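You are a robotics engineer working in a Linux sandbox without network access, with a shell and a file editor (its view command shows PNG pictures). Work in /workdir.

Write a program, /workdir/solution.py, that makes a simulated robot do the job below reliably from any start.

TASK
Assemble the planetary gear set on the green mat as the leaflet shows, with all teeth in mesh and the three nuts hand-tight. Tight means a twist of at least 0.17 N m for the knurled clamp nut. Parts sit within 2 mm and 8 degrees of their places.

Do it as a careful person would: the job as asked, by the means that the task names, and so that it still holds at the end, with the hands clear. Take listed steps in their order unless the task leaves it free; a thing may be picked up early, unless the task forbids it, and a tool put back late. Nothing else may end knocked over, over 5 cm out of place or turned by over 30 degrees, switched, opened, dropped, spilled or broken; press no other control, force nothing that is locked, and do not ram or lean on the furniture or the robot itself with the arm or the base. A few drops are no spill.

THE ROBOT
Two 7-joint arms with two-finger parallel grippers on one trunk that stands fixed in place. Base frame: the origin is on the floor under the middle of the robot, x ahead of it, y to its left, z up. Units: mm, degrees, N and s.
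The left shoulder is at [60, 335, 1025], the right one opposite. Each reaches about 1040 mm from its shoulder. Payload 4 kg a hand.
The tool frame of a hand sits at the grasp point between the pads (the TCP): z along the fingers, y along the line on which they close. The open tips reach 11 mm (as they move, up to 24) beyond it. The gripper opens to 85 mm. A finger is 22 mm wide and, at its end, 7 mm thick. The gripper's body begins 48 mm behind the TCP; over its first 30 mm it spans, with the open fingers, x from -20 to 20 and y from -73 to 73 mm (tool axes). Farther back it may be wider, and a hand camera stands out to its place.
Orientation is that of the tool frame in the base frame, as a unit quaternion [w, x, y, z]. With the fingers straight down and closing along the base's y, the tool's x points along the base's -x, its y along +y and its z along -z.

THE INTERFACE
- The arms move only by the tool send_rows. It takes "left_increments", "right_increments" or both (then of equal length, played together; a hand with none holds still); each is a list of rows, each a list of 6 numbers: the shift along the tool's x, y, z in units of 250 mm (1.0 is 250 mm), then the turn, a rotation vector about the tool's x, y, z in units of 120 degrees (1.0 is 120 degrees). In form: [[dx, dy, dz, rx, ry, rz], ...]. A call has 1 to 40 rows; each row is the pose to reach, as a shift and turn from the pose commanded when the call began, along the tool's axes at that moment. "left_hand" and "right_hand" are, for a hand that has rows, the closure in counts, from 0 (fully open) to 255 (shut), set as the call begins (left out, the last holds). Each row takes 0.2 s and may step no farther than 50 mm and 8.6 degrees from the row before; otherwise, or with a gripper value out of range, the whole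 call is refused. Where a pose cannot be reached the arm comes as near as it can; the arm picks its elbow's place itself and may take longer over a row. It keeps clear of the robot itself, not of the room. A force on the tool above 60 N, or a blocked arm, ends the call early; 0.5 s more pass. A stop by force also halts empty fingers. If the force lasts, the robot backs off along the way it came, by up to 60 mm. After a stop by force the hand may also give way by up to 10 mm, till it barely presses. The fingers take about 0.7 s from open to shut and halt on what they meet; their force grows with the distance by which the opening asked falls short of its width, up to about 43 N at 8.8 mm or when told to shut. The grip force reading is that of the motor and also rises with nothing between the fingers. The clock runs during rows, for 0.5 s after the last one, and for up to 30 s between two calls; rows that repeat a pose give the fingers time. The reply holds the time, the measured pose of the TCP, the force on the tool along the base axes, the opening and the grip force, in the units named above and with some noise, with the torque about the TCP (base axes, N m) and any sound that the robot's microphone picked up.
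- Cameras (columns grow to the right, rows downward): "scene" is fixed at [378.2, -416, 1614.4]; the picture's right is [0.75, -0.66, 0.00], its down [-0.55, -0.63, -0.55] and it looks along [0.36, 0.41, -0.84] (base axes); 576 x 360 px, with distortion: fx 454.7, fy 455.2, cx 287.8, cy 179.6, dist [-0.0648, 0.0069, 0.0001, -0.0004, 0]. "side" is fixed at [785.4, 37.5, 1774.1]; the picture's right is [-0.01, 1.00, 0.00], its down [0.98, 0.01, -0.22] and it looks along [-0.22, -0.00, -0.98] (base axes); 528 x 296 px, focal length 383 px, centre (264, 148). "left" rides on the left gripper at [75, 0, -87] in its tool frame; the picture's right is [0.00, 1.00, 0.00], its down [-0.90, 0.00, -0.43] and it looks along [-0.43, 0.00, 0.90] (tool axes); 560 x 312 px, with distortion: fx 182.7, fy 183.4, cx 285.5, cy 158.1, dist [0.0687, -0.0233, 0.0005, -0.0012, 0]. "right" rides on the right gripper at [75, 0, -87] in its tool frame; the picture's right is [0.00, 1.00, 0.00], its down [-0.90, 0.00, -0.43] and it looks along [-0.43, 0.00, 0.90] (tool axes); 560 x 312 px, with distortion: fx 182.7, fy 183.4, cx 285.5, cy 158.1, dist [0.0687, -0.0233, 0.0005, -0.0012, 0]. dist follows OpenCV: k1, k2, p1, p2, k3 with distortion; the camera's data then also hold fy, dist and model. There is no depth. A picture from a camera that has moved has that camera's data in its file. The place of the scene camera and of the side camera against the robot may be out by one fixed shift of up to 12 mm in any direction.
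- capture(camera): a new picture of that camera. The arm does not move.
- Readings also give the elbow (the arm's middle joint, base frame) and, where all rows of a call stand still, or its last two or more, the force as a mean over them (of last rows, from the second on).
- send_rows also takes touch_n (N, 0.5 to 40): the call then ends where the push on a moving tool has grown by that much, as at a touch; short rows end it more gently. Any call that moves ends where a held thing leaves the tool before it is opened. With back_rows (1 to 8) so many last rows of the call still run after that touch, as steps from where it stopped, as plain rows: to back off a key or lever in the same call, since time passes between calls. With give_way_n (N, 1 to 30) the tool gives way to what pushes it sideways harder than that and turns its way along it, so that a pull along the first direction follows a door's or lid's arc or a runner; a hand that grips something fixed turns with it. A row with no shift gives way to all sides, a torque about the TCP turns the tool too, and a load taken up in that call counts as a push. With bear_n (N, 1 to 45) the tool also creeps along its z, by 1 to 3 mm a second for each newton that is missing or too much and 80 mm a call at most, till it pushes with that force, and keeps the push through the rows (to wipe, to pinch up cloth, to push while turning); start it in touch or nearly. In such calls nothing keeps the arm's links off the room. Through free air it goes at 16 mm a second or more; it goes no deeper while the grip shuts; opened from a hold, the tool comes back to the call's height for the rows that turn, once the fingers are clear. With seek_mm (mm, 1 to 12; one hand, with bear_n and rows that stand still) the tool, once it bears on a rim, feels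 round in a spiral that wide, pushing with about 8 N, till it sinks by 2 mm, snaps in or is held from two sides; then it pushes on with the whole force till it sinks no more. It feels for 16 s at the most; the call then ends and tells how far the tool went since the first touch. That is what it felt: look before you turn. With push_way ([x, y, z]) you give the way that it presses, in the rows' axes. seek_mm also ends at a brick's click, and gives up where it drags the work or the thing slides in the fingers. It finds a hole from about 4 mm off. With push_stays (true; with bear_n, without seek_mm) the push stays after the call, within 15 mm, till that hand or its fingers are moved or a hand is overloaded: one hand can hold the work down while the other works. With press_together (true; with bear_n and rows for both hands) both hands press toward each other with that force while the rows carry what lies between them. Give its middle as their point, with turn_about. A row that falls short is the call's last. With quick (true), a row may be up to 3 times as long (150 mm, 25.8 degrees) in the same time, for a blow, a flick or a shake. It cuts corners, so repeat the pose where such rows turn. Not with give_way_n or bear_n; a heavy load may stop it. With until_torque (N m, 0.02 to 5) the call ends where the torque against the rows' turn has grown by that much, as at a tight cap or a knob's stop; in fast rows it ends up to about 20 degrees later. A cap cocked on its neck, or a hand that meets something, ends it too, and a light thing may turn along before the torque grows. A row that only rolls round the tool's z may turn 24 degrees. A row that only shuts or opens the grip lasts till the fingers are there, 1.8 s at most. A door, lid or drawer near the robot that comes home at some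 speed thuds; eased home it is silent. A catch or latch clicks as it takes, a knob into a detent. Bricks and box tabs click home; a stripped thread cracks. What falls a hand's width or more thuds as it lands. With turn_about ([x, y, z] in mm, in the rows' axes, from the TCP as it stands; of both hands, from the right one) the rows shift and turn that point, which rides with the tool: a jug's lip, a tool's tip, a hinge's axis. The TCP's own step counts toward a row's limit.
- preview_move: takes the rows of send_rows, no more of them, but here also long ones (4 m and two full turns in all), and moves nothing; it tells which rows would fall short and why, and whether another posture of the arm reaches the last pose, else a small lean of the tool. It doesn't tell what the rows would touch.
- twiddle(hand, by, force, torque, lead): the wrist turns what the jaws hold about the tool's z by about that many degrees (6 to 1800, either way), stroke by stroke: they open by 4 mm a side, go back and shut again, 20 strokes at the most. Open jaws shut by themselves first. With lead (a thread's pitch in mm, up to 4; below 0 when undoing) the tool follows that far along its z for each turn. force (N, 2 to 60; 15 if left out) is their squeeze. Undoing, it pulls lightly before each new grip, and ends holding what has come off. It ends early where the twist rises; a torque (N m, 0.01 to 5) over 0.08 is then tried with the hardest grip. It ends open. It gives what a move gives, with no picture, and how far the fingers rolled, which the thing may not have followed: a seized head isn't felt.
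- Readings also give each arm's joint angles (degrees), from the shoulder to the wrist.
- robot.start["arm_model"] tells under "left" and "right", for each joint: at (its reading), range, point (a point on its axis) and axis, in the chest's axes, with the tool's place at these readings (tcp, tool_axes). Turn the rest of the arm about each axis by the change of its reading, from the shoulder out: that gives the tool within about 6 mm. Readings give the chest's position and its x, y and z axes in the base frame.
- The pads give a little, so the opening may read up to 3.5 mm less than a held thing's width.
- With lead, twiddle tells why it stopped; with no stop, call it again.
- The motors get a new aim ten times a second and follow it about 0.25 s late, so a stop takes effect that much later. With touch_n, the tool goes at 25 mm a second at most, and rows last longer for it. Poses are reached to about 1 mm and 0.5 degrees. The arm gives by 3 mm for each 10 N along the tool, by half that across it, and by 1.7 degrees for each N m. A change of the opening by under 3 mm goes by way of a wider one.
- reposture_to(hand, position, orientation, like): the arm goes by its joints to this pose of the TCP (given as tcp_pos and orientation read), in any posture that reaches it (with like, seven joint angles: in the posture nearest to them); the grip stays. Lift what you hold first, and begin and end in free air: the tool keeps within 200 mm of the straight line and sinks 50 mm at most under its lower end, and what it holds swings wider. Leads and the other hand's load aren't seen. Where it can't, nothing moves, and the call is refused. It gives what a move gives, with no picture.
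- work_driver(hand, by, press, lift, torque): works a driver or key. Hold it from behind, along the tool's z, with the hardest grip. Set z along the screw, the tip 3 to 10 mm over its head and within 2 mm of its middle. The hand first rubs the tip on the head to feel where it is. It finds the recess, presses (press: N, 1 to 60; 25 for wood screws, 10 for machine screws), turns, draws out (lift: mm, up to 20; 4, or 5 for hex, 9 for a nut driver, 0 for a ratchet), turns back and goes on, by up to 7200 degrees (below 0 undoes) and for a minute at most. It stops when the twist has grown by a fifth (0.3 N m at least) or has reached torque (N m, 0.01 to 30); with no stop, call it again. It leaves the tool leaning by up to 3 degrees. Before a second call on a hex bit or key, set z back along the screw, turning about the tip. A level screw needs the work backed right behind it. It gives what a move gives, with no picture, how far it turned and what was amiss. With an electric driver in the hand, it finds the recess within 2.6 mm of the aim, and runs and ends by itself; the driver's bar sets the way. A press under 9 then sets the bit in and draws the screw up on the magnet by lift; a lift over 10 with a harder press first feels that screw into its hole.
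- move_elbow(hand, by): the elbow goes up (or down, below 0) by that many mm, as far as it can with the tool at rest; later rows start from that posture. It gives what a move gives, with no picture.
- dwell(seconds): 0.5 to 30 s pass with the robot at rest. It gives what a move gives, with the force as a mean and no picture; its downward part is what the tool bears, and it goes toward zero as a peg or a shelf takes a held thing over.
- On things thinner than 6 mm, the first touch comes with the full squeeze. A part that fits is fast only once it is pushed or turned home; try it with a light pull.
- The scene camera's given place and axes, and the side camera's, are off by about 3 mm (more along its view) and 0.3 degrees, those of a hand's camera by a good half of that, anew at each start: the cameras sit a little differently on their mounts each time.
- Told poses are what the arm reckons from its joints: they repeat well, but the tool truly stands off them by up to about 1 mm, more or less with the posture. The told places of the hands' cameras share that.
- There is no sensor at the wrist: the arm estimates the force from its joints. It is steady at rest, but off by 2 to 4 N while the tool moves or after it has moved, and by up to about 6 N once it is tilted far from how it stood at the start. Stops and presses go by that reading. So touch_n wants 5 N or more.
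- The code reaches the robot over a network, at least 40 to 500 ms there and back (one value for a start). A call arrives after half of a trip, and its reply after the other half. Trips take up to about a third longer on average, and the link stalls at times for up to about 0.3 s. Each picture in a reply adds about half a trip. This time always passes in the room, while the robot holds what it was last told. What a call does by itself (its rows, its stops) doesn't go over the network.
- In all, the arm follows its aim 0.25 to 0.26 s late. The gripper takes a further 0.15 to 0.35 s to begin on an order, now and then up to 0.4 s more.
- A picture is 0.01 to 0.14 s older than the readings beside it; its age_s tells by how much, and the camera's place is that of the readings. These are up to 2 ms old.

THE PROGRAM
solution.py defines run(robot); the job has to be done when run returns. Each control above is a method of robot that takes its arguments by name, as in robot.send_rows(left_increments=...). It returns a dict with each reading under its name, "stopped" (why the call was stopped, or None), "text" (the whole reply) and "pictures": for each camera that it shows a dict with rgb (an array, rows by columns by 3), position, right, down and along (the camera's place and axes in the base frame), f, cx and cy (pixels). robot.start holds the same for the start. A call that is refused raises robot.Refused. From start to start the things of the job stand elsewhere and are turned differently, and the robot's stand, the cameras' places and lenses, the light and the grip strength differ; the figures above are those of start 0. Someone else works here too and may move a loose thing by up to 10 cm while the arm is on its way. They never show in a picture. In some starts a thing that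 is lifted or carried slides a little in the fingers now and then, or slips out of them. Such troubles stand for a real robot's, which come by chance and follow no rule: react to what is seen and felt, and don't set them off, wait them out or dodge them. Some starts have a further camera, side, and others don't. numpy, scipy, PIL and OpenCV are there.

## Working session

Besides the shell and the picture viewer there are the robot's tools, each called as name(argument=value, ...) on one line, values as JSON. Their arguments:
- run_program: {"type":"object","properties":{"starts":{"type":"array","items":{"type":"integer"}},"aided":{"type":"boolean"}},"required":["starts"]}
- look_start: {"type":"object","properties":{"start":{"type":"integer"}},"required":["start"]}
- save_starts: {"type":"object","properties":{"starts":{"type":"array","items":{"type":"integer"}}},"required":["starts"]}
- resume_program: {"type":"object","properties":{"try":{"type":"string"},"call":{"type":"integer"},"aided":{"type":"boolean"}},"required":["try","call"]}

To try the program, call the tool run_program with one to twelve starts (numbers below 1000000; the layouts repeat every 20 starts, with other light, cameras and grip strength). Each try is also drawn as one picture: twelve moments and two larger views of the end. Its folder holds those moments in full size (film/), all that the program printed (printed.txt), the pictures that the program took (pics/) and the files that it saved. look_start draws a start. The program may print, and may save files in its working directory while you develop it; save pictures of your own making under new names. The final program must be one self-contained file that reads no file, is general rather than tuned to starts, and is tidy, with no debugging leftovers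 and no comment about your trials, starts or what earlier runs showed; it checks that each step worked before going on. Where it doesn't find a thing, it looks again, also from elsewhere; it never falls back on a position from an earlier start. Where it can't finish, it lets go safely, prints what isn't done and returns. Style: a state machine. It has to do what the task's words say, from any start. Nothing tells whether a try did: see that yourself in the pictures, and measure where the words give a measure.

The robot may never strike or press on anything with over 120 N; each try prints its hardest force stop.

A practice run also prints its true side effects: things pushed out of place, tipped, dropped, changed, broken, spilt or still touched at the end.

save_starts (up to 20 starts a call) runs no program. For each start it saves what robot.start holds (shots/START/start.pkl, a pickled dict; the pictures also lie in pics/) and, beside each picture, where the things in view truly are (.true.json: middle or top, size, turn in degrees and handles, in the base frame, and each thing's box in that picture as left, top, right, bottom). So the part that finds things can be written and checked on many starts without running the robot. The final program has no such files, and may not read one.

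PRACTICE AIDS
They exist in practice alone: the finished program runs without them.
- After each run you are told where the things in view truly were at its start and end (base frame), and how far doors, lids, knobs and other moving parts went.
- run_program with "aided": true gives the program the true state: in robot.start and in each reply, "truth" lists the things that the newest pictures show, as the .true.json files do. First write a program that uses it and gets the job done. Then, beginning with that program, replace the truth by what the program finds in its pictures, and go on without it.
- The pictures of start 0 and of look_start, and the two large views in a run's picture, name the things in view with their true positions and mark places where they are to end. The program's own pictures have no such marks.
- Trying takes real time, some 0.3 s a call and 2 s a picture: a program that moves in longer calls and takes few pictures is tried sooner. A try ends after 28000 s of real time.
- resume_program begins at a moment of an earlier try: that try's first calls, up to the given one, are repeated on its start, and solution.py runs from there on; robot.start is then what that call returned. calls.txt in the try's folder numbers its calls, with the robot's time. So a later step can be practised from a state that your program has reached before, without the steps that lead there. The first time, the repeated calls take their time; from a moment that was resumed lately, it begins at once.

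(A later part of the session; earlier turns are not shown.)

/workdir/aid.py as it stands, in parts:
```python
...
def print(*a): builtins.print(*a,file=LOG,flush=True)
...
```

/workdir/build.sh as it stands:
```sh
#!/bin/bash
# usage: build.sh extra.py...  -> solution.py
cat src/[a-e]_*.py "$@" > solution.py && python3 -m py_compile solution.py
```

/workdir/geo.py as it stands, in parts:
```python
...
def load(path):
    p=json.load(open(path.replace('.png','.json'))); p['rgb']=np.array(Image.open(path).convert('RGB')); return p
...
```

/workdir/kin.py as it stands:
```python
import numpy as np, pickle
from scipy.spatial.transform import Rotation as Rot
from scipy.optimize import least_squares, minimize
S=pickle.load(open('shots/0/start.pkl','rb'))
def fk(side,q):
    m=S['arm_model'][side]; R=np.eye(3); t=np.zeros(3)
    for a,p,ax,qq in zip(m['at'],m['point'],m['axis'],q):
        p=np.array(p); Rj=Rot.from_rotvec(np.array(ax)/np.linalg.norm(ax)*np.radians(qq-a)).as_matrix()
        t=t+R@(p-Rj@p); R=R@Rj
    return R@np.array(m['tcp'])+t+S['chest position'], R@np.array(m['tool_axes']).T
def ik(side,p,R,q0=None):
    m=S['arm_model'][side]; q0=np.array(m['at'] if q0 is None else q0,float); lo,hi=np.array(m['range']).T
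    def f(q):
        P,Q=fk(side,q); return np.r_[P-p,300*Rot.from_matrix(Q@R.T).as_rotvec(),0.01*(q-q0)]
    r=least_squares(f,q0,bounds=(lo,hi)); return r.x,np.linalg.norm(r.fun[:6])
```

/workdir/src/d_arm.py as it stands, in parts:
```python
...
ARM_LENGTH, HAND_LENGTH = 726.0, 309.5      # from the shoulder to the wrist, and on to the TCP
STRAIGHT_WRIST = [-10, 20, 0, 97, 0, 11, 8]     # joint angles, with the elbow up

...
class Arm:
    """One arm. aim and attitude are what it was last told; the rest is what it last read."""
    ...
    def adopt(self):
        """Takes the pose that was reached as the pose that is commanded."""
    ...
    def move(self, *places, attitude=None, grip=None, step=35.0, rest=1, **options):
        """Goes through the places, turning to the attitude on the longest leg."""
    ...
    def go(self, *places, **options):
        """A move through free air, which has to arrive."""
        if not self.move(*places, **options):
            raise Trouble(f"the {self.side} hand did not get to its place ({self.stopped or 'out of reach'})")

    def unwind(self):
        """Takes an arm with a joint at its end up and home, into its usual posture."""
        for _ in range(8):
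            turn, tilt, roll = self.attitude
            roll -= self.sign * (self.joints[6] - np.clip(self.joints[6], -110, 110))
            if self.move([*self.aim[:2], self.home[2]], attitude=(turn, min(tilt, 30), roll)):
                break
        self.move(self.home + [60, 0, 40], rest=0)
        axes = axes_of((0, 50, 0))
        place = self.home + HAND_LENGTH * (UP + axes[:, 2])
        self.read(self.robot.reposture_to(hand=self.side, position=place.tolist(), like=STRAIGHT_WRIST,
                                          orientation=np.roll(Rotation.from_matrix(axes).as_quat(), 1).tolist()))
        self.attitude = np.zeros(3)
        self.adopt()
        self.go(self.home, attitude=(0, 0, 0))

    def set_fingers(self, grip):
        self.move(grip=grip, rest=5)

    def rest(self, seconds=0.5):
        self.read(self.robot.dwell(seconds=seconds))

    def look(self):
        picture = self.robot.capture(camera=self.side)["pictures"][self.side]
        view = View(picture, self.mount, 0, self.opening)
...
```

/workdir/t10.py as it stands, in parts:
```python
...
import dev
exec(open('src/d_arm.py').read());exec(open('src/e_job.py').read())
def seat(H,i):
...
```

resume_program(try="023_start3", call=251, aided=true)

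```text
start 3: the program crashed; ended at 570 s after 3 calls; force stops 0; side effects: pg pin is still touched; picture: runs/028_start3/film.png
truly, at the start (base frame, mm): toothed ring gear middle [620.0, 225.0, 737.0], turned -128.0 degrees; planet pin middle [645.0, -95.0, 755.0], turned 137.0 degrees; bronze planet bush middle [584.0, -123.0, 742.0], turned -92.0 degrees; planet gear middle [659.0, -172.0, 742.0], turned 38.0 degrees; planet pin middle [695.0, -95.0, 755.0], turned -13.0 degrees; bronze planet bush middle [686.0, -229.0, 742.0], turned 163.0 degrees; planet gear middle [686.0, -306.0, 742.0], turned 1.0 degrees; planet pin middle [745.0, -95.0, 755.0], turned 85.0 degrees; bronze planet bush middle [576.0, -27.0, 742.0], turned -140.0 degrees; planet gear middle [762.0, -166.0, 742.0], turned 129.0 degrees; sun gear shaft middle [564.0, 341.0, 757.0], turned 20.0 degrees; carrier top plate middle [771.0, 197.0, 739.0], turned -168.0 degrees; sun shaft bearing middle [735.0, -230.0, 736.0], turned 176.0 degrees; knurled clamp nut middle [620.0, 386.0, 743.0], turned -28.0 degrees; knurled clamp nut middle [785.0, 298.0, 743.0], turned 9.0 degrees; knurled clamp nut middle [827.0, 358.0, 743.0], turned 30.0 degrees
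truly, at the end (base frame, mm): toothed ring gear middle [705.0, 40.0, 771.0], turned -77.0 degrees; planet gear middle [659.0, -172.0, 742.0], turned 38.0 degrees; planet pin middle [590.0, -230.0, 751.0], turned 108.0 degrees; bronze planet bush middle [686.0, -229.0, 742.0], turned 163.0 degrees; planet gear middle [686.0, -306.0, 742.0], turned 1.0 degrees; planet pin middle [547.0, -409.0, 969.0], turned 149.0 degrees; bronze planet bush middle [576.0, -27.0, 742.0], turned -140.0 degrees; sun gear shaft middle [564.0, 341.0, 757.0], turned 20.0 degrees; carrier top plate middle [771.0, 197.0, 739.0], turned -168.0 degrees; sun shaft bearing middle [735.0, -230.0, 736.0], turned 176.0 degrees; knurled clamp nut middle [620.0, 386.0, 743.0], turned -28.0 degrees; knurled clamp nut middle [785.0, 298.0, 743.0], turned 9.0 degrees; knurled clamp nut middle [827.0, 358.0, 743.0], turned 30.0 degrees; bronze thrust ring middle [579.0, 479.0, 734.0], turned -36.0 degrees; yellow port plug middle [585.0, -410.0, 738.0], turned -90.0 degrees; yellow port plug middle [595.0, -500.0, 738.0], turned -90.0 degrees
566.0 [737.3 -20.1 960.7] [50.8, 70.6, 96.5, 47.1, 100.2, -86.1, -114.9] [321.9, -29.0, 1158.1] 12.0 False
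569.5 [ 539.  -400.6  998.1] [43.7, 51.3, 105.8, 106.7, 111.0, -84.1, -43.9] [309.0, -110.1, 1283.1] 12.0 False
Traceback (most recent call last):
  File "solution.py", line 1359, in run
    A.unwind(); print(A.attitude)
    ~~~~~~~~^^
  File "solution.py", line 738, in unwind
    self.read(self.robot.reposture_to(hand=self.side, position=place.tolist(), like=STRAIGHT_WRIST,
              ~~~~~~~~~~~~~~~~~~~~~~~^^^^^^^^^^^^^^^^^^^^^^^^^^^^^^^^^^^^^^^^^^^^^^^^^^^^^^^^^^^^^^
Refused: it found no way there; nothing moved
```

```bash
cd /workdir; python3 - <<'E'
from kin import *
np.set_printoptions(precision=0,suppress=True)
a=np.array([43.7, 51.3, 105.8, 106.7, 111.0, -84.1, -43.9])
for b in ([-10,20,0,97,0,11,8],[-10,20,0,97,0,61,8]):
    for u in np.linspace(0,1,9):
        P,R=fk('right',a+u*(np.array(b)-a)); print(P,(R[:,2]*100),(R[:,0]*100))
    print()
E
```

```text
[ 539. -400.  998.] [ 37.   1. -93.] [37. 91. 15.]
[ 624. -417. 1000.] [ 57.   5. -82.] [29. 92. 26.]
[ 693. -438. 1021.] [ 75.   5. -66.] [26. 90. 36.]
[ 741. -468. 1051.] [ 86.  -2. -51.] [29. 84. 46.]
[ 765. -502. 1078.] [ 91. -13. -39.] [35. 74. 57.]
[ 768. -529. 1092.] [ 90. -24. -36.] [43. 59. 69.]
[ 757. -535. 1093.] [ 86. -30. -41.] [50. 40. 77.]
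[ 740. -508. 1087.] [ 82. -27. -51.] [56. 20. 80.]
[ 718. -444. 1087.] [ 78. -14. -62.] [62.  3. 78.]

[ 539. -400.  998.] [ 37.   1. -93.] [37. 91. 15.]
[ 631. -450. 1005.] [ 59.  -6. -80.] [34. 92. 19.]
[ 694. -505. 1028.] [ 75. -17. -64.] [40. 88. 23.]
[ 718. -566. 1047.] [ 79. -34. -52.] [54. 79. 31.]
[ 703. -617. 1047.] [ 71. -50. -50.] [69. 61. 39.]
[ 661. -636. 1021.] [ 56. -58. -59.] [83. 36. 42.]
[ 607. -605.  983.] [ 38. -52. -76.] [92. 12. 37.]
[ 550. -522.  957.] [ 20. -32. -93.] [97. -4. 23.]
[ 488. -404.  968.] [   3.   -1. -100.] [100.  -3.   3.]
```

```bash
cd /workdir; python3 - <<'E'
p='src/d_arm.py'; s=open(p).read()
a=s.index('        self.move(self.home + [60, 0, 40]'); b=s.index('    def set_fingers')
s=s[:a]+'''        self.move(self.home + [60, 0, 40], rest=0)
        for joints in np.linspace(self.joints, ELBOW_UP, 5)[1:]:
            place, turn = self.pose_at(joints)
            self.read(self.robot.reposture_to(hand=self.side, position=place.tolist(), like=joints.tolist(),
                                              orientation=np.roll(turn.as_quat(), 1).tolist()))
            self.attitude = np.zeros(3)
            self.adopt()

    def pose_at(self, joints):
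        model = self.robot.start["arm_model"][self.side]
        place, turn = np.array(model["tcp"]), Rotation.from_matrix(np.transpose(model["tool_axes"]))
        for angle, point, axis in list(zip(joints - model["at"], model["point"], model["axis"]))[::-1]:
            joint = Rotation.from_rotvec(angle * np.array(axis), degrees=True)
            place, turn = point + joint.apply(place - point), joint * turn
        return place + self.robot.start["chest position"], turn

'''+s[b:]
s=s.replace("STRAIGHT_WRIST = [-10, 20, 0, 97, 0, 11, 8]     # joint angles, with the elbow up","ELBOW_UP = [-25, 20, -20, 92, 8, 62, 0]     # the joint angles of an arm near its home")
open(p,'w').write(s)
E
cat > x4.py <<'E'

def run(robot):
    print(list(robot.start))
    if 'arm_model' not in robot.start:
        robot.start['arm_model']=MODEL
    A=Arm(robot,'right'); A.attitude=np.array([0,22,0.]); A.adopt(); t=robot.start['time_s']
    _r=Arm.read
    def read(A,r):
        _r(A,r); print(r['time_s'],A.tcp,r['right_joint angles'],r['right_elbow'],A.opening,'out of reach' in A.text)
    Arm.read=read
    print(A.pose_at(np.array(A.joints))[0],A.tcp)
    A.unwind(); print(A.attitude); A.go(A.home,attitude=(0,0,0))
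E
python3 -c "
import pickle;print('MODEL=',pickle.load(open('shots/3/start.pkl','rb'))['arm_model'])" >> x4.py
./build.sh x4.py
```

```text
(no output)
```

resume_program(try="023_start3", call=251, aided=true)

```text
start 3: the program ran to its end; ended at 584 s after 7 calls; force stops 0; side effects: pg pin is still touched; picture: runs/029_start3/film.png
truly, at the start (base frame, mm): toothed ring gear middle [620.0, 225.0, 737.0], turned -128.0 degrees; planet pin middle [645.0, -95.0, 755.0], turned 137.0 degrees; bronze planet bush middle [584.0, -123.0, 742.0], turned -92.0 degrees; planet gear middle [659.0, -172.0, 742.0], turned 38.0 degrees; planet pin middle [695.0, -95.0, 755.0], turned -13.0 degrees; bronze planet bush middle [686.0, -229.0, 742.0], turned 163.0 degrees; planet gear middle [686.0, -306.0, 742.0], turned 1.0 degrees; planet pin middle [745.0, -95.0, 755.0], turned 85.0 degrees; bronze planet bush middle [576.0, -27.0, 742.0], turned -140.0 degrees; planet gear middle [762.0, -166.0, 742.0], turned 129.0 degrees; sun gear shaft middle [564.0, 341.0, 757.0], turned 20.0 degrees; carrier top plate middle [771.0, 197.0, 739.0], turned -168.0 degrees; sun shaft bearing middle [735.0, -230.0, 736.0], turned 176.0 degrees; knurled clamp nut middle [620.0, 386.0, 743.0], turned -28.0 degrees; knurled clamp nut middle [785.0, 298.0, 743.0], turned 9.0 degrees; knurled clamp nut middle [827.0, 358.0, 743.0], turned 30.0 degrees
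truly, at the end (base frame, mm): toothed ring gear middle [705.0, 40.0, 771.0], turned -77.0 degrees; planet pin middle [645.0, -95.0, 755.0], turned 137.0 degrees; bronze planet bush middle [584.0, -123.0, 742.0], turned -92.0 degrees; planet gear middle [659.0, -172.0, 742.0], turned 38.0 degrees; planet pin middle [590.0, -230.0, 751.0], turned 108.0 degrees; planet gear middle [686.0, -306.0, 742.0], turned 1.0 degrees; planet pin middle [472.0, -401.0, 929.0], turned 85.0 degrees; bronze planet bush middle [576.0, -27.0, 742.0], turned -140.0 degrees; sun gear shaft middle [564.0, 341.0, 757.0], turned 20.0 degrees; carrier top plate middle [771.0, 197.0, 739.0], turned -168.0 degrees; knurled clamp nut middle [620.0, 386.0, 743.0], turned -28.0 degrees; knurled clamp nut middle [785.0, 298.0, 743.0], turned 9.0 degrees; knurled clamp nut middle [827.0, 358.0, 743.0], turned 30.0 degrees; yellow port plug middle [585.0, -410.0, 738.0], turned -90.0 degrees; bronze thrust ring middle [579.0, 479.0, 734.0], turned -36.0 degrees; yellow port plug middle [595.0, -500.0, 738.0], turned -90.0 degrees
['stopped', 'text', 'time_s', 'left_tcp_pos', 'left_orientation', 'left_ft_force', 'left_ft_torque', 'left_grip_width', 'left_finger_force', 'left_joint angles', 'left_elbow', 'right_tcp_pos', 'right_orientation', 'right_ft_force', 'right_ft_torque', 'right_grip_width', 'right_finger_force', 'right_joint angles', 'right_elbow', 'right hand out of reach, approached as far as the arm can', "right joints allow a turn about the tool's z of", 'chest position', 'chest axes', 'truth', 'pictures', 'arm_model']
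[737.57505449 -19.67907947 837.02966399] [737.7 -19.5 837.6]
566.0 [737.3 -20.1 960.7] [50.8, 70.6, 96.5, 47.1, 100.2, -86.1, -114.9] [321.9, -29.0, 1158.1] 12.0 False
569.5 [ 538.4 -401.4  998.9] [43.7, 51.0, 105.8, 106.8, 111.0, -84.0, -43.9] [309.0, -111.1, 1285.1] 12.0 False
572.5 [ 694.9 -507.2 1005. ] [25.3, 40.9, 70.7, 103.2, 86.4, -44.3, -32.3] [318.1, -218.9, 1339.0] 12.0 False
576.4 [ 718.8 -610.  1021.7] [9.4, 35.5, 42.8, 99.5, 58.0, -11.0, -20.2] [306.1, -297.2, 1365.2] 12.0 False
579.4 [ 638.4 -597.2  988.2] [-7.9, 27.8, 11.3, 95.5, 33.3, 25.8, -10.6] [255.2, -363.1, 1396.0] 12.0 False
582.3 [ 519.5 -413.  1004.1] [-25.5, 20.0, -20.7, 92.0, 8.3, 61.9, -0.4] [185.1, -396.0, 1421.0] 12.0 False
[-8.79112391  7.39973635 -5.45890879]
584.0 [ 479.9 -400.5  959.6] [-24.6, 22.4, -20.9, 97.1, 9.0, 62.2, 1.2] [201.2, -401.0, 1414.9] 12.0 False
```

```bash
cd /workdir; ./build.sh aid.py
```

```text
(no output)
```

run_program(starts=[12,14,15,16], aided=true)

```text
start 12: the program ran to its end; ended at 1755 s after 684 calls; force stops 0; side effects: none; picture: runs/030_start12/film.png
truly, at the start (base frame, mm): toothed ring gear middle [620.0, 225.0, 737.0], turned -128.0 degrees; planet pin middle [645.0, -95.0, 755.0], turned 137.0 degrees; bronze planet bush middle [548.0, -126.0, 742.0], turned -120.0 degrees; planet gear middle [666.0, -172.0, 742.0], turned 77.0 degrees; planet pin middle [695.0, -95.0, 755.0], turned -13.0 degrees; bronze planet bush middle [588.0, -276.0, 742.0], turned 101.0 degrees; planet gear middle [642.0, -248.0, 742.0], turned 9.0 degrees; planet pin middle [745.0, -95.0, 755.0], turned 85.0 degrees; bronze planet bush middle [595.0, -9.0, 742.0], turned -135.0 degrees; planet gear middle [748.0, -168.0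, 742.0], turned 137.0 degrees; sun gear shaft middle [601.0, 338.0, 757.0], turned 72.0 degrees; carrier top plate middle [766.0, 208.0, 739.0], turned -164.0 degrees; sun shaft bearing middle [742.0, -243.0, 736.0], turned -165.0 degrees; knurled clamp nut middle [686.0, 385.0, 743.0], turned 5.0 degrees; knurled clamp nut middle [741.0, 368.0, 743.0], turned -3.0 degrees; knurled clamp nut middle [788.0, 312.0, 743.0], turned 2.0 degrees
truly, at the end (base frame, mm): toothed ring gear middle [705.0, 39.0, 771.0], turned -128.0 degrees; planet pin middle [688.0, 11.0, 775.0], turned 170.0 degrees; bronze planet bush middle [688.0, 70.0, 776.0], turned -150.0 degrees; planet gear middle [688.0, 70.0, 776.0], turned 86.0 degrees; planet pin middle [739.0, 40.0, 775.0], turned -14.0 degrees; bronze planet bush middle [688.0, 11.0, 776.0], turned 140.0 degrees; planet gear middle [689.0, 10.0, 776.0], turned -11.0 degrees; planet pin middle [688.0, 69.0, 775.0], turned 54.0 degrees; bronze planet bush middle [739.0, 40.0, 776.0], turned -106.0 degrees; planet gear middle [739.0, 40.0, 776.0], turned 157.0 degrees; sun gear shaft middle [705.0, 40.0, 791.0], turned 74.0 degrees; carrier top plate middle [707.0, 42.0, 798.0], turned 150.0 degrees; sun shaft bearing middle [705.0, 40.0, 808.0], turned -134.0 degrees; knurled clamp nut middle [725.0, 5.0, 808.0], turned 9.0 degrees; knurled clamp nut middle [665.0, 40.0, 808.0], turned 1.0 degrees; knurled clamp nut middle [725.0, 75.0, 808.0], turned 11.0 degrees
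END 16 of 16

start 14: the program ran to its end; ended at 2417 s after 1029 calls; force stops 0; side effects: none; picture: runs/030_start14/film.png
truly, at the start (base frame, mm): toothed ring gear middle [620.0, 225.0, 737.0], turned -128.0 degrees; planet pin middle [645.0, -95.0, 755.0], turned 137.0 degrees; bronze planet bush middle [579.0, -150.0, 742.0], turned -119.0 degrees; planet gear middle [666.0, -172.0, 742.0], turned 50.0 degrees; planet pin middle [695.0, -95.0, 755.0], turned -13.0 degrees; bronze planet bush middle [577.0, -219.0, 742.0], turned 107.0 degrees; planet gear middle [658.0, -264.0, 742.0], turned -28.0 degrees; planet pin middle [745.0, -95.0, 755.0], turned 85.0 degrees; bronze planet bush middle [584.0, -64.0, 742.0], turned -180.0 degrees; planet gear middle [746.0, -200.0, 742.0], turned 167.0 degrees; sun gear shaft middle [560.0, 364.0, 757.0], turned 40.0 degrees; carrier top plate middle [765.0, 198.0, 739.0], turned -167.0 degrees; sun shaft bearing middle [779.0, -282.0, 736.0], turned -147.0 degrees; knurled clamp nut middle [732.0, 386.0, 743.0], turned 6.0 degrees; knurled clamp nut middle [843.0, 314.0, 743.0], turned -27.0 degrees; knurled clamp nut middle [739.0, 330.0, 743.0], turned 23.0 degrees
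truly, at the end (base frame, mm): toothed ring gear middle [705.0, 40.0, 771.0], turned -129.0 degrees; planet pin middle [688.0, 11.0, 775.0], turned 169.0 degrees; bronze planet bush middle [688.0, 69.0, 776.0], turned -149.0 degrees; planet gear middle [740.0, 40.0, 776.0], turned 84.0 degrees; planet pin middle [739.0, 40.0, 775.0], turned -12.0 degrees; bronze planet bush middle [688.0, 12.0, 776.0], turned 153.0 degrees; planet gear middle [688.0, 11.0, 776.0], turned 35.0 degrees; planet pin middle [688.0, 69.0, 775.0], turned 55.0 degrees; bronze planet bush middle [739.0, 40.0, 776.0], turned -160.0 degrees; planet gear middle [688.0, 69.0, 776.0], turned -11.0 degrees; sun gear shaft middle [705.0, 41.0, 791.0], turned 45.0 degrees; carrier top plate middle [706.0, 43.0, 798.0], turned 150.0 degrees; sun shaft bearing middle [704.0, 41.0, 808.0], turned -111.0 degrees; knurled clamp nut middle [725.0, 5.0, 808.0], turned 11.0 degrees; knurled clamp nut middle [665.0, 40.0, 808.0], turned -21.0 degrees; knurled clamp nut middle [725.0, 75.0, 808.0], turned 39.0 degrees
END 16 of 16

start 15: the program ran to its end; ended at 1928 s after 831 calls; force stops 0; side effects: none; picture: runs/030_start15/film.png
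truly, at the start (base frame, mm): toothed ring gear middle [620.0, 225.0, 737.0], turned -128.0 degrees; planet pin middle [645.0, -95.0, 755.0], turned 137.0 degrees; bronze planet bush middle [597.0, -209.0, 742.0], turned -139.0 degrees; planet gear middle [668.0, -168.0, 742.0], turned 42.0 degrees; planet pin middle [695.0, -95.0, 755.0], turned -13.0 degrees; bronze planet bush middle [653.0, -226.0, 742.0], turned 156.0 degrees; planet gear middle [670.0, -296.0, 742.0], turned -21.0 degrees; planet pin middle [745.0, -95.0, 755.0], turned 85.0 degrees; bronze planet bush middle [535.0, 25.0, 742.0], turned -150.0 degrees; planet gear middle [746.0, -184.0, 742.0], turned 172.0 degrees; sun gear shaft middle [587.0, 350.0, 757.0], turned 51.0 degrees; carrier top plate middle [763.0, 228.0, 739.0], turned -177.0 degrees; sun shaft bearing middle [841.0, -228.0, 736.0], turned -154.0 degrees; knurled clamp nut middle [674.0, 376.0, 743.0], turned 24.0 degrees; knurled clamp nut middle [740.0, 341.0, 743.0], turned 13.0 degrees; knurled clamp nut middle [746.0, 390.0, 743.0], turned 8.0 degrees
truly, at the end (base frame, mm): toothed ring gear middle [705.0, 40.0, 771.0], turned -128.0 degrees; planet pin middle [688.0, 11.0, 775.0], turned 170.0 degrees; planet gear middle [739.0, 40.0, 776.0], turned 14.0 degrees; planet pin middle [739.0, 40.0, 775.0], turned -13.0 degrees; planet gear middle [688.0, 12.0, 776.0], turned 37.0 degrees; planet pin middle [688.0, 69.0, 775.0], turned 56.0 degrees; planet gear middle [688.0, 70.0, 776.0], turned 109.0 degrees; sun gear shaft middle [705.0, 40.0, 791.0], turned 43.0 degrees; carrier top plate middle [707.0, 42.0, 798.0], turned 150.0 degrees; sun shaft bearing middle [705.0, 40.0, 808.0], turned -126.0 degrees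; knurled clamp nut middle [665.0, 40.0, 808.0], turned 15.0 degrees; knurled clamp nut middle [725.0, 75.0, 808.0], turned 19.0 degrees; knurled clamp nut middle [725.0, 5.0, 808.0], turned 8.0 degrees; yellow port plug middle [585.0, -410.0, 738.0], turned -90.0 degrees; bronze thrust ring middle [579.0, 479.0, 734.0], turned -36.0 degrees; yellow port plug middle [595.0, -500.0, 738.0], turned -90.0 degrees
END 16 of 16

start 16: the program ran to its end; ended at 2868 s after 910 calls; force stops 0; side effects: none; picture: runs/030_start16/film.png
truly, at the start (base frame, mm): toothed ring gear middle [620.0, 225.0, 737.0], turned -128.0 degrees; planet pin middle [645.0, -95.0, 755.0], turned 137.0 degrees; bronze planet bush middle [577.0, -186.0, 742.0], turned -143.0 degrees; planet gear middle [650.0, -160.0, 742.0], turned 59.0 degrees; planet pin middle [695.0, -95.0, 755.0], turned -13.0 degrees; bronze planet bush middle [684.0, -311.0, 742.0], turned 95.0 degrees; planet gear middle [626.0, -268.0, 742.0], turned 1.0 degrees; planet pin middle [745.0, -95.0, 755.0], turned 85.0 degrees; bronze planet bush middle [563.0, -144.0, 742.0], turned -139.0 degrees; planet gear middle [787.0, -178.0, 742.0], turned 119.0 degrees; sun gear shaft middle [587.0, 370.0, 757.0], turned 54.0 degrees; carrier top plate middle [765.0, 214.0, 739.0], turned -170.0 degrees; sun shaft bearing middle [745.0, -250.0, 736.0], turned -166.0 degrees; knurled clamp nut middle [646.0, 360.0, 743.0], turned -8.0 degrees; knurled clamp nut middle [740.0, 308.0, 743.0], turned 0.0 degrees; knurled clamp nut middle [780.0, 389.0, 743.0], turned -20.0 degrees
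truly, at the end (base frame, mm): toothed ring gear middle [704.0, 40.0, 771.0], turned -128.0 degrees; planet pin middle [688.0, 11.0, 775.0], turned 170.0 degrees; bronze planet bush middle [688.0, 70.0, 776.0], turned -170.0 degrees; planet gear middle [739.0, 40.0, 776.0], turned 37.0 degrees; planet pin middle [739.0, 40.0, 775.0], turned -12.0 degrees; bronze planet bush middle [688.0, 11.0, 776.0], turned 141.0 degrees; planet gear middle [688.0, 11.0, 776.0], turned 62.0 degrees; planet pin middle [688.0, 70.0, 775.0], turned 56.0 degrees; bronze planet bush middle [739.0, 41.0, 776.0], turned -109.0 degrees; planet gear middle [688.0, 70.0, 776.0], turned 134.0 degrees; sun gear shaft middle [705.0, 41.0, 791.0], turned 43.0 degrees; carrier top plate middle [706.0, 44.0, 798.0], turned 150.0 degrees; sun shaft bearing middle [705.0, 41.0, 808.0], turned -136.0 degrees; knurled clamp nut middle [665.0, 40.0, 808.0], turned -7.0 degrees; knurled clamp nut middle [725.0, 75.0, 808.0], turned 5.0 degrees; knurled clamp nut middle [725.0, 5.0, 808.0], turned -16.0 degrees
END 16 of 16
```

```bash
cd /workdir; for d in runs/030_*; do echo == $d; grep -v "^[0-9]* t[0-9]\|spot\|STOCK\|CAL" $d/log.txt | cut -c1-220; done
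```

```text
== runs/030_start12
498    >> stopped: the twist at the wrist rose to the torque asked for
503    >> stopped in row 3 (left hand): the torque grew by the amount asked; the commanded pose is now the measured one
563    >> stopped: the twist at the wrist rose to the torque asked for
571    >> stopped: the twist at the wrist rose to the torque asked for
574    >> stopped in row 3 (left hand): the torque grew by the amount asked; the commanded pose is now the measured one
629    >> stopped: the twist at the wrist rose to the torque asked for
634    >> stopped: the twist at the wrist rose to the torque asked for
637    >> stopped in row 3 (left hand): the torque grew by the amount asked; the commanded pose is now the measured one
The gear set is assembled.
END 16
== runs/030_start14
224    >> stopped in row 10 (right hand): the held thing left the tool; the commanded pose is now the measured one
bush: it did not get to its place (stopped in row 10 (right hand): the held thing left the tool; the commanded pose is now the measured one)
STRAY bush [641.6 -14.3 753.9] (173, 122) TRUE [([579, -150, 742], 0), ([577, -219, 742], 0), ([643, -16, 752], 0)]
383    >> stopped in row 14 (right hand): the held thing left the tool; the commanded pose is now the measured one
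planet gear: it did not get to its place (stopped in row 14 (right hand): the held thing left the tool; the commanded pose is now the measured one)
STRAY planet gear [695.1 -65.5 751.9] (36, 87) TRUE [([739, 41, 776], 0), ([658, -264, 742], 0), ([696, -65, 751], 33)]
top plate: it does not go in
644    >> stopped in row 11 (left hand): the held thing left the tool; the commanded pose is now the measured one
clamp nut: it did not get to its place (stopped in row 11 (left hand): the held thing left the tool; the commanded pose is now the measured one)
STRAY clamp nut None None TRUE [([732, 386, 743], 0), ([843, 314, 743], 0), ([740, 211, 742], 90)]
STRAY clamp nut [739.3 210.1 743.2] (90, -81) TRUE [([732, 386, 743], 0), ([843, 314, 743], 0), ([740, 211, 742], 90)]
STRAY clamp nut None None TRUE [([732, 386, 743], 0), ([843, 314, 743], 0), ([615, 211, 742], 90)]
STRAY clamp nut [614.3 209.6 742.9] (86, -29) TRUE [([732, 386, 743], 0), ([843, 314, 743], 0), ([615, 211, 742], 90)]
774    >> stopped: the twist at the wrist rose to the torque asked for
780    >> stopped in row 4 (left hand): the torque grew by the amount asked; the commanded pose is now the measured one
842    >> stopped: the twist at the wrist rose to the torque asked for
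847    >> stopped: the twist at the wrist rose to the torque asked for
853    >> stopped in row 4 (left hand): the torque grew by the amount asked; the commanded pose is now the measured one
909    >> stopped: the twist at the wrist rose to the torque asked for
912    >> stopped in row 4 (left hand): the torque grew by the amount asked; the commanded pose is now the measured one
938    >> stopped in row 3 (right hand): the held thing left the tool; the commanded pose is now the measured one
bearing: it did not get to its place (stopped in row 3 (right hand): the held thing left the tool; the commanded pose is now the measured one)
STRAY bearing None None TRUE [([779, -283, 736], 0)]
STRAY bearing None None TRUE [([779, -283, 736], 0)]
STRAY bearing None None TRUE [([779, -283, 736], 0)]
The gear set is assembled.
END 16
== runs/030_start15
ring gear: it is no longer where it was seen
STRAY ring gear None None TRUE [([582, 261, 737], 0)]
STRAY ring gear [582.  261.5 739.7] (178, 167) TRUE [([582, 261, 737], 0)]
372    >> stopped in row 10 (right hand): the held thing left the tool; the commanded pose is now the measured one
planet gear: it did not get to its place (stopped in row 10 (right hand): the held thing left the tool; the commanded pose is now the measured one)
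STRAY planet gear None None TRUE [([688, -128, 750], 29), ([670, -296, 742], 0), ([746, -184, 742], 0)]
STRAY planet gear [ 687.1 -127.2  750.7] (34, -86) TRUE [([688, -128, 750], 29), ([670, -296, 742], 0), ([746, -184, 742], 0)]
454    >> stopped in row 10 (right hand): the held thing left the tool; the commanded pose is now the measured one
planet gear: it did not get to its place (stopped in row 10 (right hand): the held thing left the tool; the commanded pose is now the measured one)
STRAY planet gear None None TRUE [([739, 40, 776], 0), ([670, -296, 742], 0), ([733, -131, 742], 0)]
STRAY planet gear [ 732.2 -129.3  744.2] (6, -77) TRUE [([739, 40, 776], 0), ([670, -296, 742], 0), ([733, -131, 742], 0)]
648    >> stopped: the twist at the wrist rose to the torque asked for
654    >> stopped in row 3 (left hand): the torque grew by the amount asked; the commanded pose is now the measured one
706    >> stopped: the twist at the wrist rose to the torque asked for
711    >> stopped in row 3 (left hand): the torque grew by the amount asked; the commanded pose is now the measured one
771    >> stopped: the twist at the wrist rose to the torque asked for
777    >> stopped in row 3 (left hand): the torque grew by the amount asked; the commanded pose is now the measured one
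The gear set is assembled.
END 16
== runs/030_start16
planet pin: it is no longer where it was seen
STRAY planet pin None None TRUE [([645, -95, 755], 0), ([695, -95, 755], 0), ([745, -95, 755], 0)]
STRAY planet pin None None TRUE [([645, -95, 755], 0), ([695, -95, 755], 0), ([745, -95, 755], 0)]
STRAY planet pin None None TRUE [([645, -95, 755], 0), ([695, -95, 755], 0), ([745, -95, 755], 0)]
top plate: it does not go in
665    >> stopped: the twist at the wrist rose to the torque asked for
689    >> stopped: the twist at the wrist rose to the torque asked for
748    >> stopped: the twist at the wrist rose to the torque asked for
773    >> stopped: the twist at the wrist rose to the torque asked for
836    >> stopped: the twist at the wrist rose to the torque asked for
856    >> stopped: the twist at the wrist rose to the torque asked for
The gear set is assembled.
END 16
```

```bash
cd /workdir; for d in runs/030_*; do echo $d $(stat -c %y $d/solution.py | cut -c12-19) $(stat -c %y $d/log.txt | cut -c12-19) $(ls $d/pics | wc -l); done; grep -n " 12 l " runs/030_start16/log.txt | cut -c1-240 | sed -n 8,90p
```

```text
runs/030_start12 00:40:46 01:41:56 330
runs/030_start14 00:40:46 02:02:57 482
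runs/030_start15 00:40:43 01:48:12 432
runs/030_start16 00:40:43 02:25:17 388
417:622 t1130 12 l carry/ferry held [ 14.8 232.6 -56.8] F [-0.1  0.5 -2.1] Tz 0.07 w 24.8 att [ 0. 22.  0.] q [-10  55 -23  80  41  29 -32] true [ 16.  232.4 -57. ] tilt 0 yaw 0.0 t-e [ 1.2 -0.2 -0.2]  
418:623 t1133 12 l carry/ferry held [-0.6  1.1 20.5] F [-1.2  0.3 -1.3] Tz -0.06 w 24.8 att [ 0. 22.  0.] q [ 24  56  -9  55  31  59 -71] true [ 0.   1.4 20. ] tilt 0 yaw 28.0 t-e [ 0.6  0.3 -0.5]  
419:624 t1134 12 l carry/settle held [-0.  -0.8 18.1] F [-1.   0.5 -2.2] Tz -0.13 w 24.8 att [29. 22.  0.] q [ 25  57  -9  55  31  59 -72] true [ 1.  -0.6 17. ] tilt 0 yaw 28.0 t-e [ 1.1  0.2 -1.1]  
420:625 t1136 12 l carry/settle held [ 0.4  0.3 17.8] F [-0.9  0.7 -1.4] Tz -0.03 w 24.8 att [29. 22.  0.] q [ 25  56  -9  55  31  59 -72] true [ 1.   0.4 18. ] tilt 0 yaw 28.0 t-e [0.7 0.1 0.2]  
421:626 t1137 12 l carry/settle held [ 0.2  0.1 17.7] F [-1.   1.  -1.3] Tz -0.03 w 24.8 att [29. 22.  0.] q [ 25  56  -9  55  31  59 -72] true [ 1.   0.4 17. ] tilt 0 yaw 28.0 t-e [ 0.8  0.3 -0.7]  
422:627 t1140 12 l insert held [ 0.4 -0.4  9.1] F [-2.5  1.9  4.7] Tz -0.05 w 24.8 att [29. 22.  0.] q [ 25  57  -9  55  31  58 -72] true [1.  0.4 8. ] tilt 0 yaw 28.0 t-e [ 0.6  0.8 -1.1]  
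423:628 t1143 12 l catch_thread held [0.5 0.4 8.7] F [ 2.9 -0.5 -0.2] Tz -0.03 w 24.8 att [29. 22.  0.] q [ -5  67 -55  54  36  60  39] true [1.  0.4 8. ] tilt 0 yaw -71.0 t-e [ 0.5  0.  -0.7]  
424:629 t1145 12 l catch_thread held [0.5 0.4 8.8] F [ 2.7  0.1 -6.2] Tz -0.07 w 24.8 att [-71.  22.   0.] q [ -5  67 -55  54  36  60  39] true [1.  0.4 8. ] tilt 0 yaw -71.0 t-e [ 0.5 -0.  -0.8]  
425:630 t1147 12 l catch_thread held [0.6 0.4 8.7] F [ 3.2  1.4 -1.9] Tz -0.16 w 24.8 att [-71.  22.   0.] q [ -5  67 -55  54  36  60  39] true [1.  0.4 8. ] tilt 0 yaw -71.0 t-e [ 0.5  0.  -0.7]  
426:631 t1149 12 l release/let_go tcp [-0.8  2.7 49.4] F [ 0.1  0.4 -1.7] Tz 0.09 w 37.2 att [-71.  22.   0.] q [ -5  67 -54  54  36  60  39] true [1.  0.4 8. ] tilt 0 yaw -71.0  
427:632 t1150 12 l release/let_go tcp [-0.5  2.6 78.5] F [ 0.7 -0.8 -0.3] Tz 0.00 w 37.2 att [-71.  22.   0.] q [ -5  65 -55  52  35  63  40] true [1.  0.4 8. ] tilt 0 yaw -71.0  
428:633 t1153 12 l tighten/travel tcp [ 0.2  1.  66.5] F [ 0.6 -0.4 -0.5] Tz -0.05 w 37.2 att [-71.  22.   0.] q [ 14  70 -36  25  34  87  -7] true [1.  0.4 8. ] tilt 0 yaw -71.0  
429:634 t1155 12 l tighten tcp [ 0.1  0.6 45.9] F [ 1.7  1.8 -0.9] Tz -0.01 w 37.2 att [-21.   2.   0.] q [ 15  73 -35  20  33  89  -6] true [1.  0.4 8. ] tilt 0 yaw -71.0  
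430:635 t1156 12 l tighten/settle tcp [ 0.1  0.6 46.2] F [ 1.7  1.8 -1.1] Tz -0.05 w 37.2 att [-21.   0.   0.] q [ 15  73 -35  20  33  89  -6] true [1.  0.4 8. ] tilt 0 yaw -71.0  
431:636 t1157 12 l tighten/settle tcp [ 0.  -0.5 46. ] F [ 2.1  1.6 -0.4] Tz -0.02 w 37.2 att [-21.   0.   0.] q [ 16  73 -35  19  33  90  -6] true [1.  0.4 8. ] tilt 0 yaw -71.0  
432:637 t1158 12 l tighten/settle tcp [ 0.1  0.7 47.1] F [1.7 0.9 0.3] Tz -0.13 w 37.2 att [-21.   0.   0.] q [ 15  73 -35  20  33  90  -6] true [1.  0.4 8. ] tilt 0 yaw -71.0  
433:638 t1193 12 l tighten tcp [ 0.9 -0.1 46. ] F [ 0.2 -0.5 -0.4] Tz 0.09 w 37.6 att [-21.   0.   0.] q [ 18  72 -19  18  19  89  77] true [1.  0.4 7. ] tilt 0 yaw -147.0  440.0
434:639 t1197 12 l tighten tcp [ 0.2 -0.2 45.3] F [0.6 0.1 0.3] Tz -0.12 w 36.4 att [-21.  -0.  80.] q [ 19  71 -11  20  10  88  -1] true [1.  0.4 7. ] tilt 0 yaw -147.0  
435:640 t1231 12 l tighten tcp [ 1.   0.2 42.8] F [0.5 1.3 0.1] Tz -0.15 w 38.0 att [-21.   0.   0.] q [ 18  72 -13  19  12  89  78] true [1.  0.4 5. ] tilt 0 yaw 132.0  440.0
436:641 t1234 12 l tighten tcp [ 0.   0.7 44. ] F [0.3 0.  0.8] Tz -0.11 w 36.9 att [-21.  -0.  80.] q [20 71 -5 21  4 87  0] true [1.  0.4 5. ] tilt 0 yaw 132.0  
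437:642 t1235 12 l tighten/settle tcp [-0.3 -0.4 42.7] F [0.8 0.  0.8] Tz -0.01 w 36.9 att [-21.   0.   0.] q [20 71 -5 21  4 87  0] true [1.  0.4 5. ] tilt 0 yaw 132.0  
438:643 t1236 12 l tighten/settle tcp [ 0.  -0.4 44.2] F [ 0.6 -0.3  0.2] Tz 0.05 w 36.9 att [-21.   0.   0.] q [20 71 -5 21  4 87  0] true [1.  0.4 5. ] tilt 0 yaw 132.0  
439:644 t1237 12 l tighten/settle tcp [ 0.   0.7 43. ] F [ 0.3 -0.5 -0.2] Tz -0.05 w 36.9 att [-21.   0.   0.] q [20 71 -5 21  4 87  0] true [1.  0.4 5. ] tilt 0 yaw 132.0  
440:645 t1271 12 l tighten tcp [ 0.6 -0.3 41.2] F [1.4 0.1 0.4] Tz -0.10 w 38.0 att [-21.   0.   0.] q [ 19  71 -10  22  10  86  78] true [1.  0.4 4. ] tilt 0 yaw 52.0  440.0
441:646 t1274 12 l tighten tcp [-0.2 -0.1 42. ] F [0.  0.  1.1] Tz -0.09 w 36.4 att [-21.   0.  80.] q [20 70 -1 22  1 86  0] true [1.  0.4 4. ] tilt 0 yaw 52.0  
442:647 t1309 12 l tighten tcp [ 0.8  0.5 40.5] F [0.5 0.3 0.1] Tz -0.04 w 37.6 att [-21.   0.   0.] q [ 19  71 -10  22   9  86  78] true [1.  0.4 2. ] tilt 0 yaw -27.0  440.0
443:648 t1312 12 l tighten tcp [ 0.   0.3 40.1] F [0.8 0.5 0. ] Tz -0.04 w 36.9 att [-21.   0.  80.] q [20 70 -1 22  1 86  0] true [1.  0.4 2. ] tilt 0 yaw -27.0  
444:649 t1347 12 l tighten tcp [ 0.8 -0.1 38.9] F [0.3 0.  0.5] Tz -0.03 w 38.0 att [-21.   0.   0.] q [19 71 -8 21  7 87 79] true [1.  0.4 1. ] tilt 0 yaw 12.0  440.0
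445:650 t1350 12 l tighten tcp [-0.3 -0.  39.2] F [0.9 0.5 0. ] Tz -0.18 w 37.2 att [-21.  -0.  80.] q [21 71  0 21  0 87  0] true [1.  0.4 1. ] tilt 0 yaw 12.0  
446:651 t1424 12 l tighten tcp [ 0.7  0.2 39. ] F [0.  0.6 0.6] Tz -0.05 w 38.0 att [-21.   0.   0.] q [ 22  71  11  21 -10  87 -97] true [1.  0.4 1. ] tilt 0 yaw 10.0  440.0
447:652 t1428 12 l tighten tcp [-0.4 -0.5 39. ] F [-0.3 -0.3 -0.6] Tz 0.00 w 36.9 att [ -21.   -0. -100.] q [21 70  0 23  0 85  0] true [1.  0.4 1. ] tilt 0 yaw 10.0  
448:653 t1429 12 l tighten/settle tcp [-0.2  0.3 39.3] F [-0.5 -0.1 -0.4] Tz 0.02 w 36.9 att [-21.   0.   0.] q [21 70  0 23  0 85  0] true [1.  0.4 1. ] tilt 0 yaw 10.0  
449:654 t1430 12 l tighten/settle tcp [-0.1 -0.1 39.5] F [-0.3 -0.3 -0.7] Tz -0.16 w 36.9 att [-21.   0.   0.] q [21 70  0 23  0 86  0] true [1.  0.4 1. ] tilt 0 yaw 10.0  
450:655 t1493 12 l tighten tcp [ 0.9 -0.3 39.5] F [ 0.8 -0.2 -0.4] Tz 0.00 w 37.6 att [-21.   0.   0.] q [20 72 -4 20  5 87 47] true [1.  0.4 1. ] tilt 0 yaw 8.0  408.0
451:656 t1496 12 l tighten tcp [ 0.4  0.3 39.1] F [ 0.5  0.8 -0.2] Tz -0.22 w 36.9 att [-21.  -0.  48.] q [20 71  0 21  0 87  0] true [1.  0.4 1. ] tilt 0 yaw 8.0  
452:657 t1497 12 l tighten/settle tcp [ 0.4  0.3 39.2] F [ 0.6  0.6 -0.2] Tz -0.19 w 36.9 att [-21.   0.   0.] q [20 71  0 21  0 87  0] true [1.  0.4 1. ] tilt 0 yaw 8.0  
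453:658 t1498 12 l tighten/settle tcp [-0.9 -0.5 39.3] F [ 0.7  0.4 -0.4] Tz -0.15 w 36.9 att [-21.   0.   0.] q [20 71  0 22  0 86  0] true [1.  0.4 1. ] tilt 0 yaw 8.0  
454:659 t1499 12 l tighten/settle tcp [ 0.3  0.1 39.5] F [0.9 0.4 0. ] Tz -0.07 w 36.9 att [-21.   0.   0.] q [20 71  0 21  0 87  0] true [1.  0.4 1. ] tilt 0 yaw 8.0  
455:660 t1573 12 l tighten tcp [ 0.6 -0.7 39.4] F [ 0.9  0.9 -0.2] Tz -0.18 w 38.0 att [-21.   0.   0.] q [ 22  71  10  21 -10  87 -97] true [1.  0.4 1. ] tilt 0 yaw 7.0  440.0
456:661 t1577 12 l tighten tcp [ 0.2 -0.5 39.2] F [1.2 0.  1.4] Tz -0.16 w 36.9 att [ -21.   -0. -100.] q [21 71  0 22  0 86  0] true [1.  0.4 1. ] tilt 0 yaw 7.0  
457:662 t1578 12 l tighten/settle tcp [ 0.3 -0.5 39.3] F [1.1 0.  1.6] Tz -0.13 w 36.9 att [-21.   0.   0.] q [21 71  0 22  0 86  0] true [1.  0.4 1. ] tilt 0 yaw 7.0  
458:663 t1579 12 l tighten/settle tcp [ 0.5  0.6 39.5] F [ 1.  -0.1  1.9] Tz -0.04 w 36.9 att [-21.   0.   0.] q [20 71  0 22  0 86  0] true [1.  0.4 1. ] tilt 0 yaw 7.0  
459:664 t1580 12 l tighten/settle tcp [-0.6 -0.3 39.6] F [1.  0.1 1.7] Tz -0.07 w 36.9 att [-21.   0.   0.] q [21 70  0 22  0 86  0] true [1.  0.4 1. ] tilt 0 yaw 7.0  
461:665 t1629 12 l tighten tcp [ 0.9 -0.  39.6] F [-0.4  0.8 -0.5] Tz -0.10 w 38.4 att [-21.   0.   0.] q [21 71  0 21  0 87  0] true [1.  0.4 1. ] tilt 0 yaw 7.0 STOP 160.0
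462:666 t1631 12 l tighten tcp [-0.2  0.4 39.7] F [0.6 0.4 0.2] Tz -0.11 w 36.9 att [-21.  -0.  -1.] q [21 71  0 22  0 86  0] true [1.  0.4 1. ] tilt 0 yaw 7.0  
463:667 t1632 12 l tighten/settle tcp [-0.3  0.4 39.6] F [ 0.5  0.  -0.1] Tz -0.09 w 36.9 att [-21.   0.   0.] q [21 71  0 22  0 86  0] true [1.  0.4 1. ] tilt 0 yaw 7.0  
464:668 t1633 12 l tighten/settle tcp [ 0.5 -0.8 38.6] F [0.4 0.2 0.3] Tz -0.11 w 36.9 att [-21.   0.   0.] q [21 71  0 21  0 87  0] true [1.  0.4 1. ] tilt 0 yaw 7.0  
465:669 t1634 12 l tighten/settle tcp [-0.5  0.4 40. ] F [0.7 0.6 0.2] Tz -0.17 w 36.9 att [-21.   0.   0.] q [21 70  0 22  0 86  0] true [1.  0.4 1. ] tilt 0 yaw 7.0  
466:670 t1636 12 l tighten/set_fingers tcp [-0.5  0.5 39.9] F [ 0.3  1.2 -0.4] Tz -0.07 w 24.8 att [-21.   0.   0.] q [21 70  0 22  0 86  0] true [1.  0.4 1. ] tilt 0 yaw 7.0  
467:671 t1638 12 l tighten tcp [ 0.4  0.6 39.8] F [2.3 1.9 0.6] Tz -0.06 w 24.4 att [-21.   0.   0.] q [20 71 -4 21  4 87 44] true [1.  0.4 1. ] tilt 0 yaw 7.0  
468:672 t1640 12 l tighten/set_fingers tcp [-0.1  0.3 39.8] F [ 0.3 -0.5  0.8] Tz -0.28 w 36.9 att [-21.   0.  45.] q [20 71 -4 22  4 86 44] true [1.  0.4 1. ] tilt 0 yaw 7.0  
469:673 t1681 12 l tighten tcp [ 0.1  0.2 39.1] F [0.8 0.6 0. ] Tz -0.10 w 37.2 att [-21.   0.  45.] q [ 18  71 -13  22  12  86 122] true [1.  0.4 1. ] tilt 0 yaw 6.0  440.0
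470:674 t1685 12 l tighten tcp [-0.3  0.6 38.9] F [ 0.1 -0.9  0.7] Tz -0.03 w 37.2 att [-21.   0. 125.] q [20 70  0 22  0 86  0] true [1.  0.4 1. ] tilt 0 yaw 6.0  
471:675 t1686 12 l tighten/settle tcp [-0.2 -0.3 39.5] F [ 0.9 -0.7  0.7] Tz -0.05 w 37.2 att [-21.   0.   0.] q [21 71  0 22  0 86  0] true [1.  0.4 1. ] tilt 0 yaw 6.0  
472:676 t1687 12 l tighten/settle tcp [-0.2 -0.3 39.6] F [ 0.9 -0.5  0.3] Tz -0.03 w 37.2 att [-21.   0.   0.] q [21 71  0 22  0 86  0] true [1.  0.4 1. ] tilt 0 yaw 6.0  
473:677 t1688 12 l tighten/settle tcp [ 1.2  0.6 39.4] F [ 0.7 -0.5  0.9] Tz -0.03 w 37.2 att [-21.   0.   0.] q [20 71  0 21  0 87  0] true [1.  0.4 1. ] tilt 0 yaw 6.0  
474:678 t1690 12 l tighten/set_fingers tcp [ 1.   0.1 39.5] F [ 0.1 -2.3  1. ] Tz -0.16 w 24.8 att [-21.   0.   0.] q [20 71  0 21  0 87  0] true [1.  0.4 1. ] tilt 0 yaw 6.0  
475:679 t1692 12 l tighten tcp [ 1.1 -0.2 39.4] F [ 0.9  0.8 -0.5] Tz 0.02 w 24.4 att [-21.   0.   0.] q [20 71 -4 21  4 87 44] true [1.  0.4 1. ] tilt 0 yaw 6.0  
476:680 t1695 12 l tighten/set_fingers tcp [ 1.1 -0.2 39.4] F [ 0.8  0.9 -0.6] Tz 0.00 w 36.9 att [-21.   0.  45.] q [20 71 -4 21  4 87 44] true [1.  0.4 1. ] tilt 0 yaw 6.0  
477:681 t1750 12 l tighten tcp [ 1.6  0.3 39.6] F [ 0.3 -0.3  0.1] Tz -0.23 w 37.2 att [-21.   0.  45.] q [ 18  71 -12  23  11  85 122] true [1.  0.4 1. ] tilt 0 yaw 5.0  440.0
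478:682 t1754 12 l tighten tcp [-0.1  0.8 38.6] F [-0.2  0.5  0.4] Tz -0.13 w 37.2 att [-21.   0. 124.] q [21 70  1 23 -1 86  0] true [1.  0.4 1. ] tilt 0 yaw 5.0  
479:683 t1755 12 l tighten/settle tcp [ 0.  -0.4 39.7] F [0.1 0.3 0.7] Tz -0.05 w 37.2 att [-21.   0.   0.] q [21 70  1 22 -1 86  0] true [1.  0.4 1. ] tilt 0 yaw 5.0  
480:684 t1756 12 l tighten/settle tcp [ 0.  -0.4 39.6] F [0.  0.2 0.9] Tz 0.03 w 37.2 att [-21.   0.   0.] q [21 70  1 22 -1 86  0] true [1.  0.4 1. ] tilt 0 yaw 5.0  
481:685 t1757 12 l tighten/settle tcp [ 0.  -0.4 39.6] F [0.  0.3 0.9] Tz 0.02 w 37.2 att [-21.   0.   0.] q [21 70  1 22 -1 86  0] true [1.  0.4 1. ] tilt 0 yaw 5.0  
482:686 t1759 12 l tighten/set_fingers tcp [-0.1  0.1 39.4] F [0.  1.  1.1] Tz -0.05 w 24.8 att [-21.   0.   0.] q [21 70  1 23 -1 86  0] true [1.  0.4 1. ] tilt 0 yaw 5.0  
483:687 t1761 12 l tighten tcp [ 0.5  0.4 39.9] F [1.1 1.9 0.5] Tz -0.15 w 24.4 att [-21.   0.   0.] q [20 70 -3 23  3 85 44] true [1.  0.4 1. ] tilt 0 yaw 5.0  
484:688 t1763 12 l tighten/set_fingers tcp [ 0.5  0.4 39.9] F [0.4 1.  0.4] Tz -0.17 w 36.9 att [-21.   0.  45.] q [20 70 -3 23  3 85 44] true [1.  0.4 1. ] tilt 0 yaw 5.0  
486:689 t1803 12 l tighten tcp [ 0.8 -0.1 40.1] F [0.  0.7 0.9] Tz -0.09 w 37.6 att [-21.   0.  45.] q [20 71 -4 22  4 86 51] true [1.  0.4 1. ] tilt 0 yaw 5.0 STOP 247.0
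487:690 t1805 12 l tighten tcp [ 0.2  0.1 38.5] F [-0.4  1.1  0.5] Tz -0.07 w 36.4 att [-21.   0.  51.] q [21 71  1 21  0 87  0] true [1.  0.4 1. ] tilt 0 yaw 5.0  
488:691 t1806 12 l tighten/settle tcp [ 0.4  0.2 39.7] F [-0.6  1.4  0.5] Tz -0.04 w 36.4 att [-21.   0.   0.] q [21 71  1 21  0 87  0] true [1.  0.4 1. ] tilt 0 yaw 5.0  
489:692 t1808 12 l tighten/settle tcp [ 0.3  0.2 39.5] F [-0.8  1.5  0.6] Tz 0.01 w 36.4 att [-21.   0.   0.] q [21 71  1 21  0 87  0] true [1.  0.4 1. ] tilt 0 yaw 5.0  
490:693 t1810 12 l tighten/set_fingers tcp [ 0.3  0.2 39.6] F [-0.7  0.8  0.5] Tz 0.05 w 24.8 att [-21.   0.   0.] q [21 71  1 21  0 87  0] true [1.  0.4 1. ] tilt 0 yaw 5.0  
491:694 t1812 12 l tighten tcp [ 0.6  0.5 39.5] F [2.7 3.3 0.1] Tz -0.08 w 24.4 att [-21.   0.   0.] q [20 70 -3 23  3 86 44] true [1.  0.4 1. ] tilt 0 yaw 5.0  
492:695 t1814 12 l tighten/set_fingers tcp [-0.6 -0.2 39.4] F [0.1 0.2 0.8] Tz -0.06 w 36.9 att [-21.   0.  45.] q [20 71 -4 22  3 86 44] true [1.  0.4 1. ] tilt 0 yaw 5.0  
493:696 t1816 12 l tighten tcp [-0.5 -0.3 64.2] F [-1.1  0.5  0.6] Tz 0.01 w 36.9 att [-21.   0.  45.] q [21 66  1 27 -1 83  0] true [1.  0.4 1. ] tilt 0 yaw 5.0  
```

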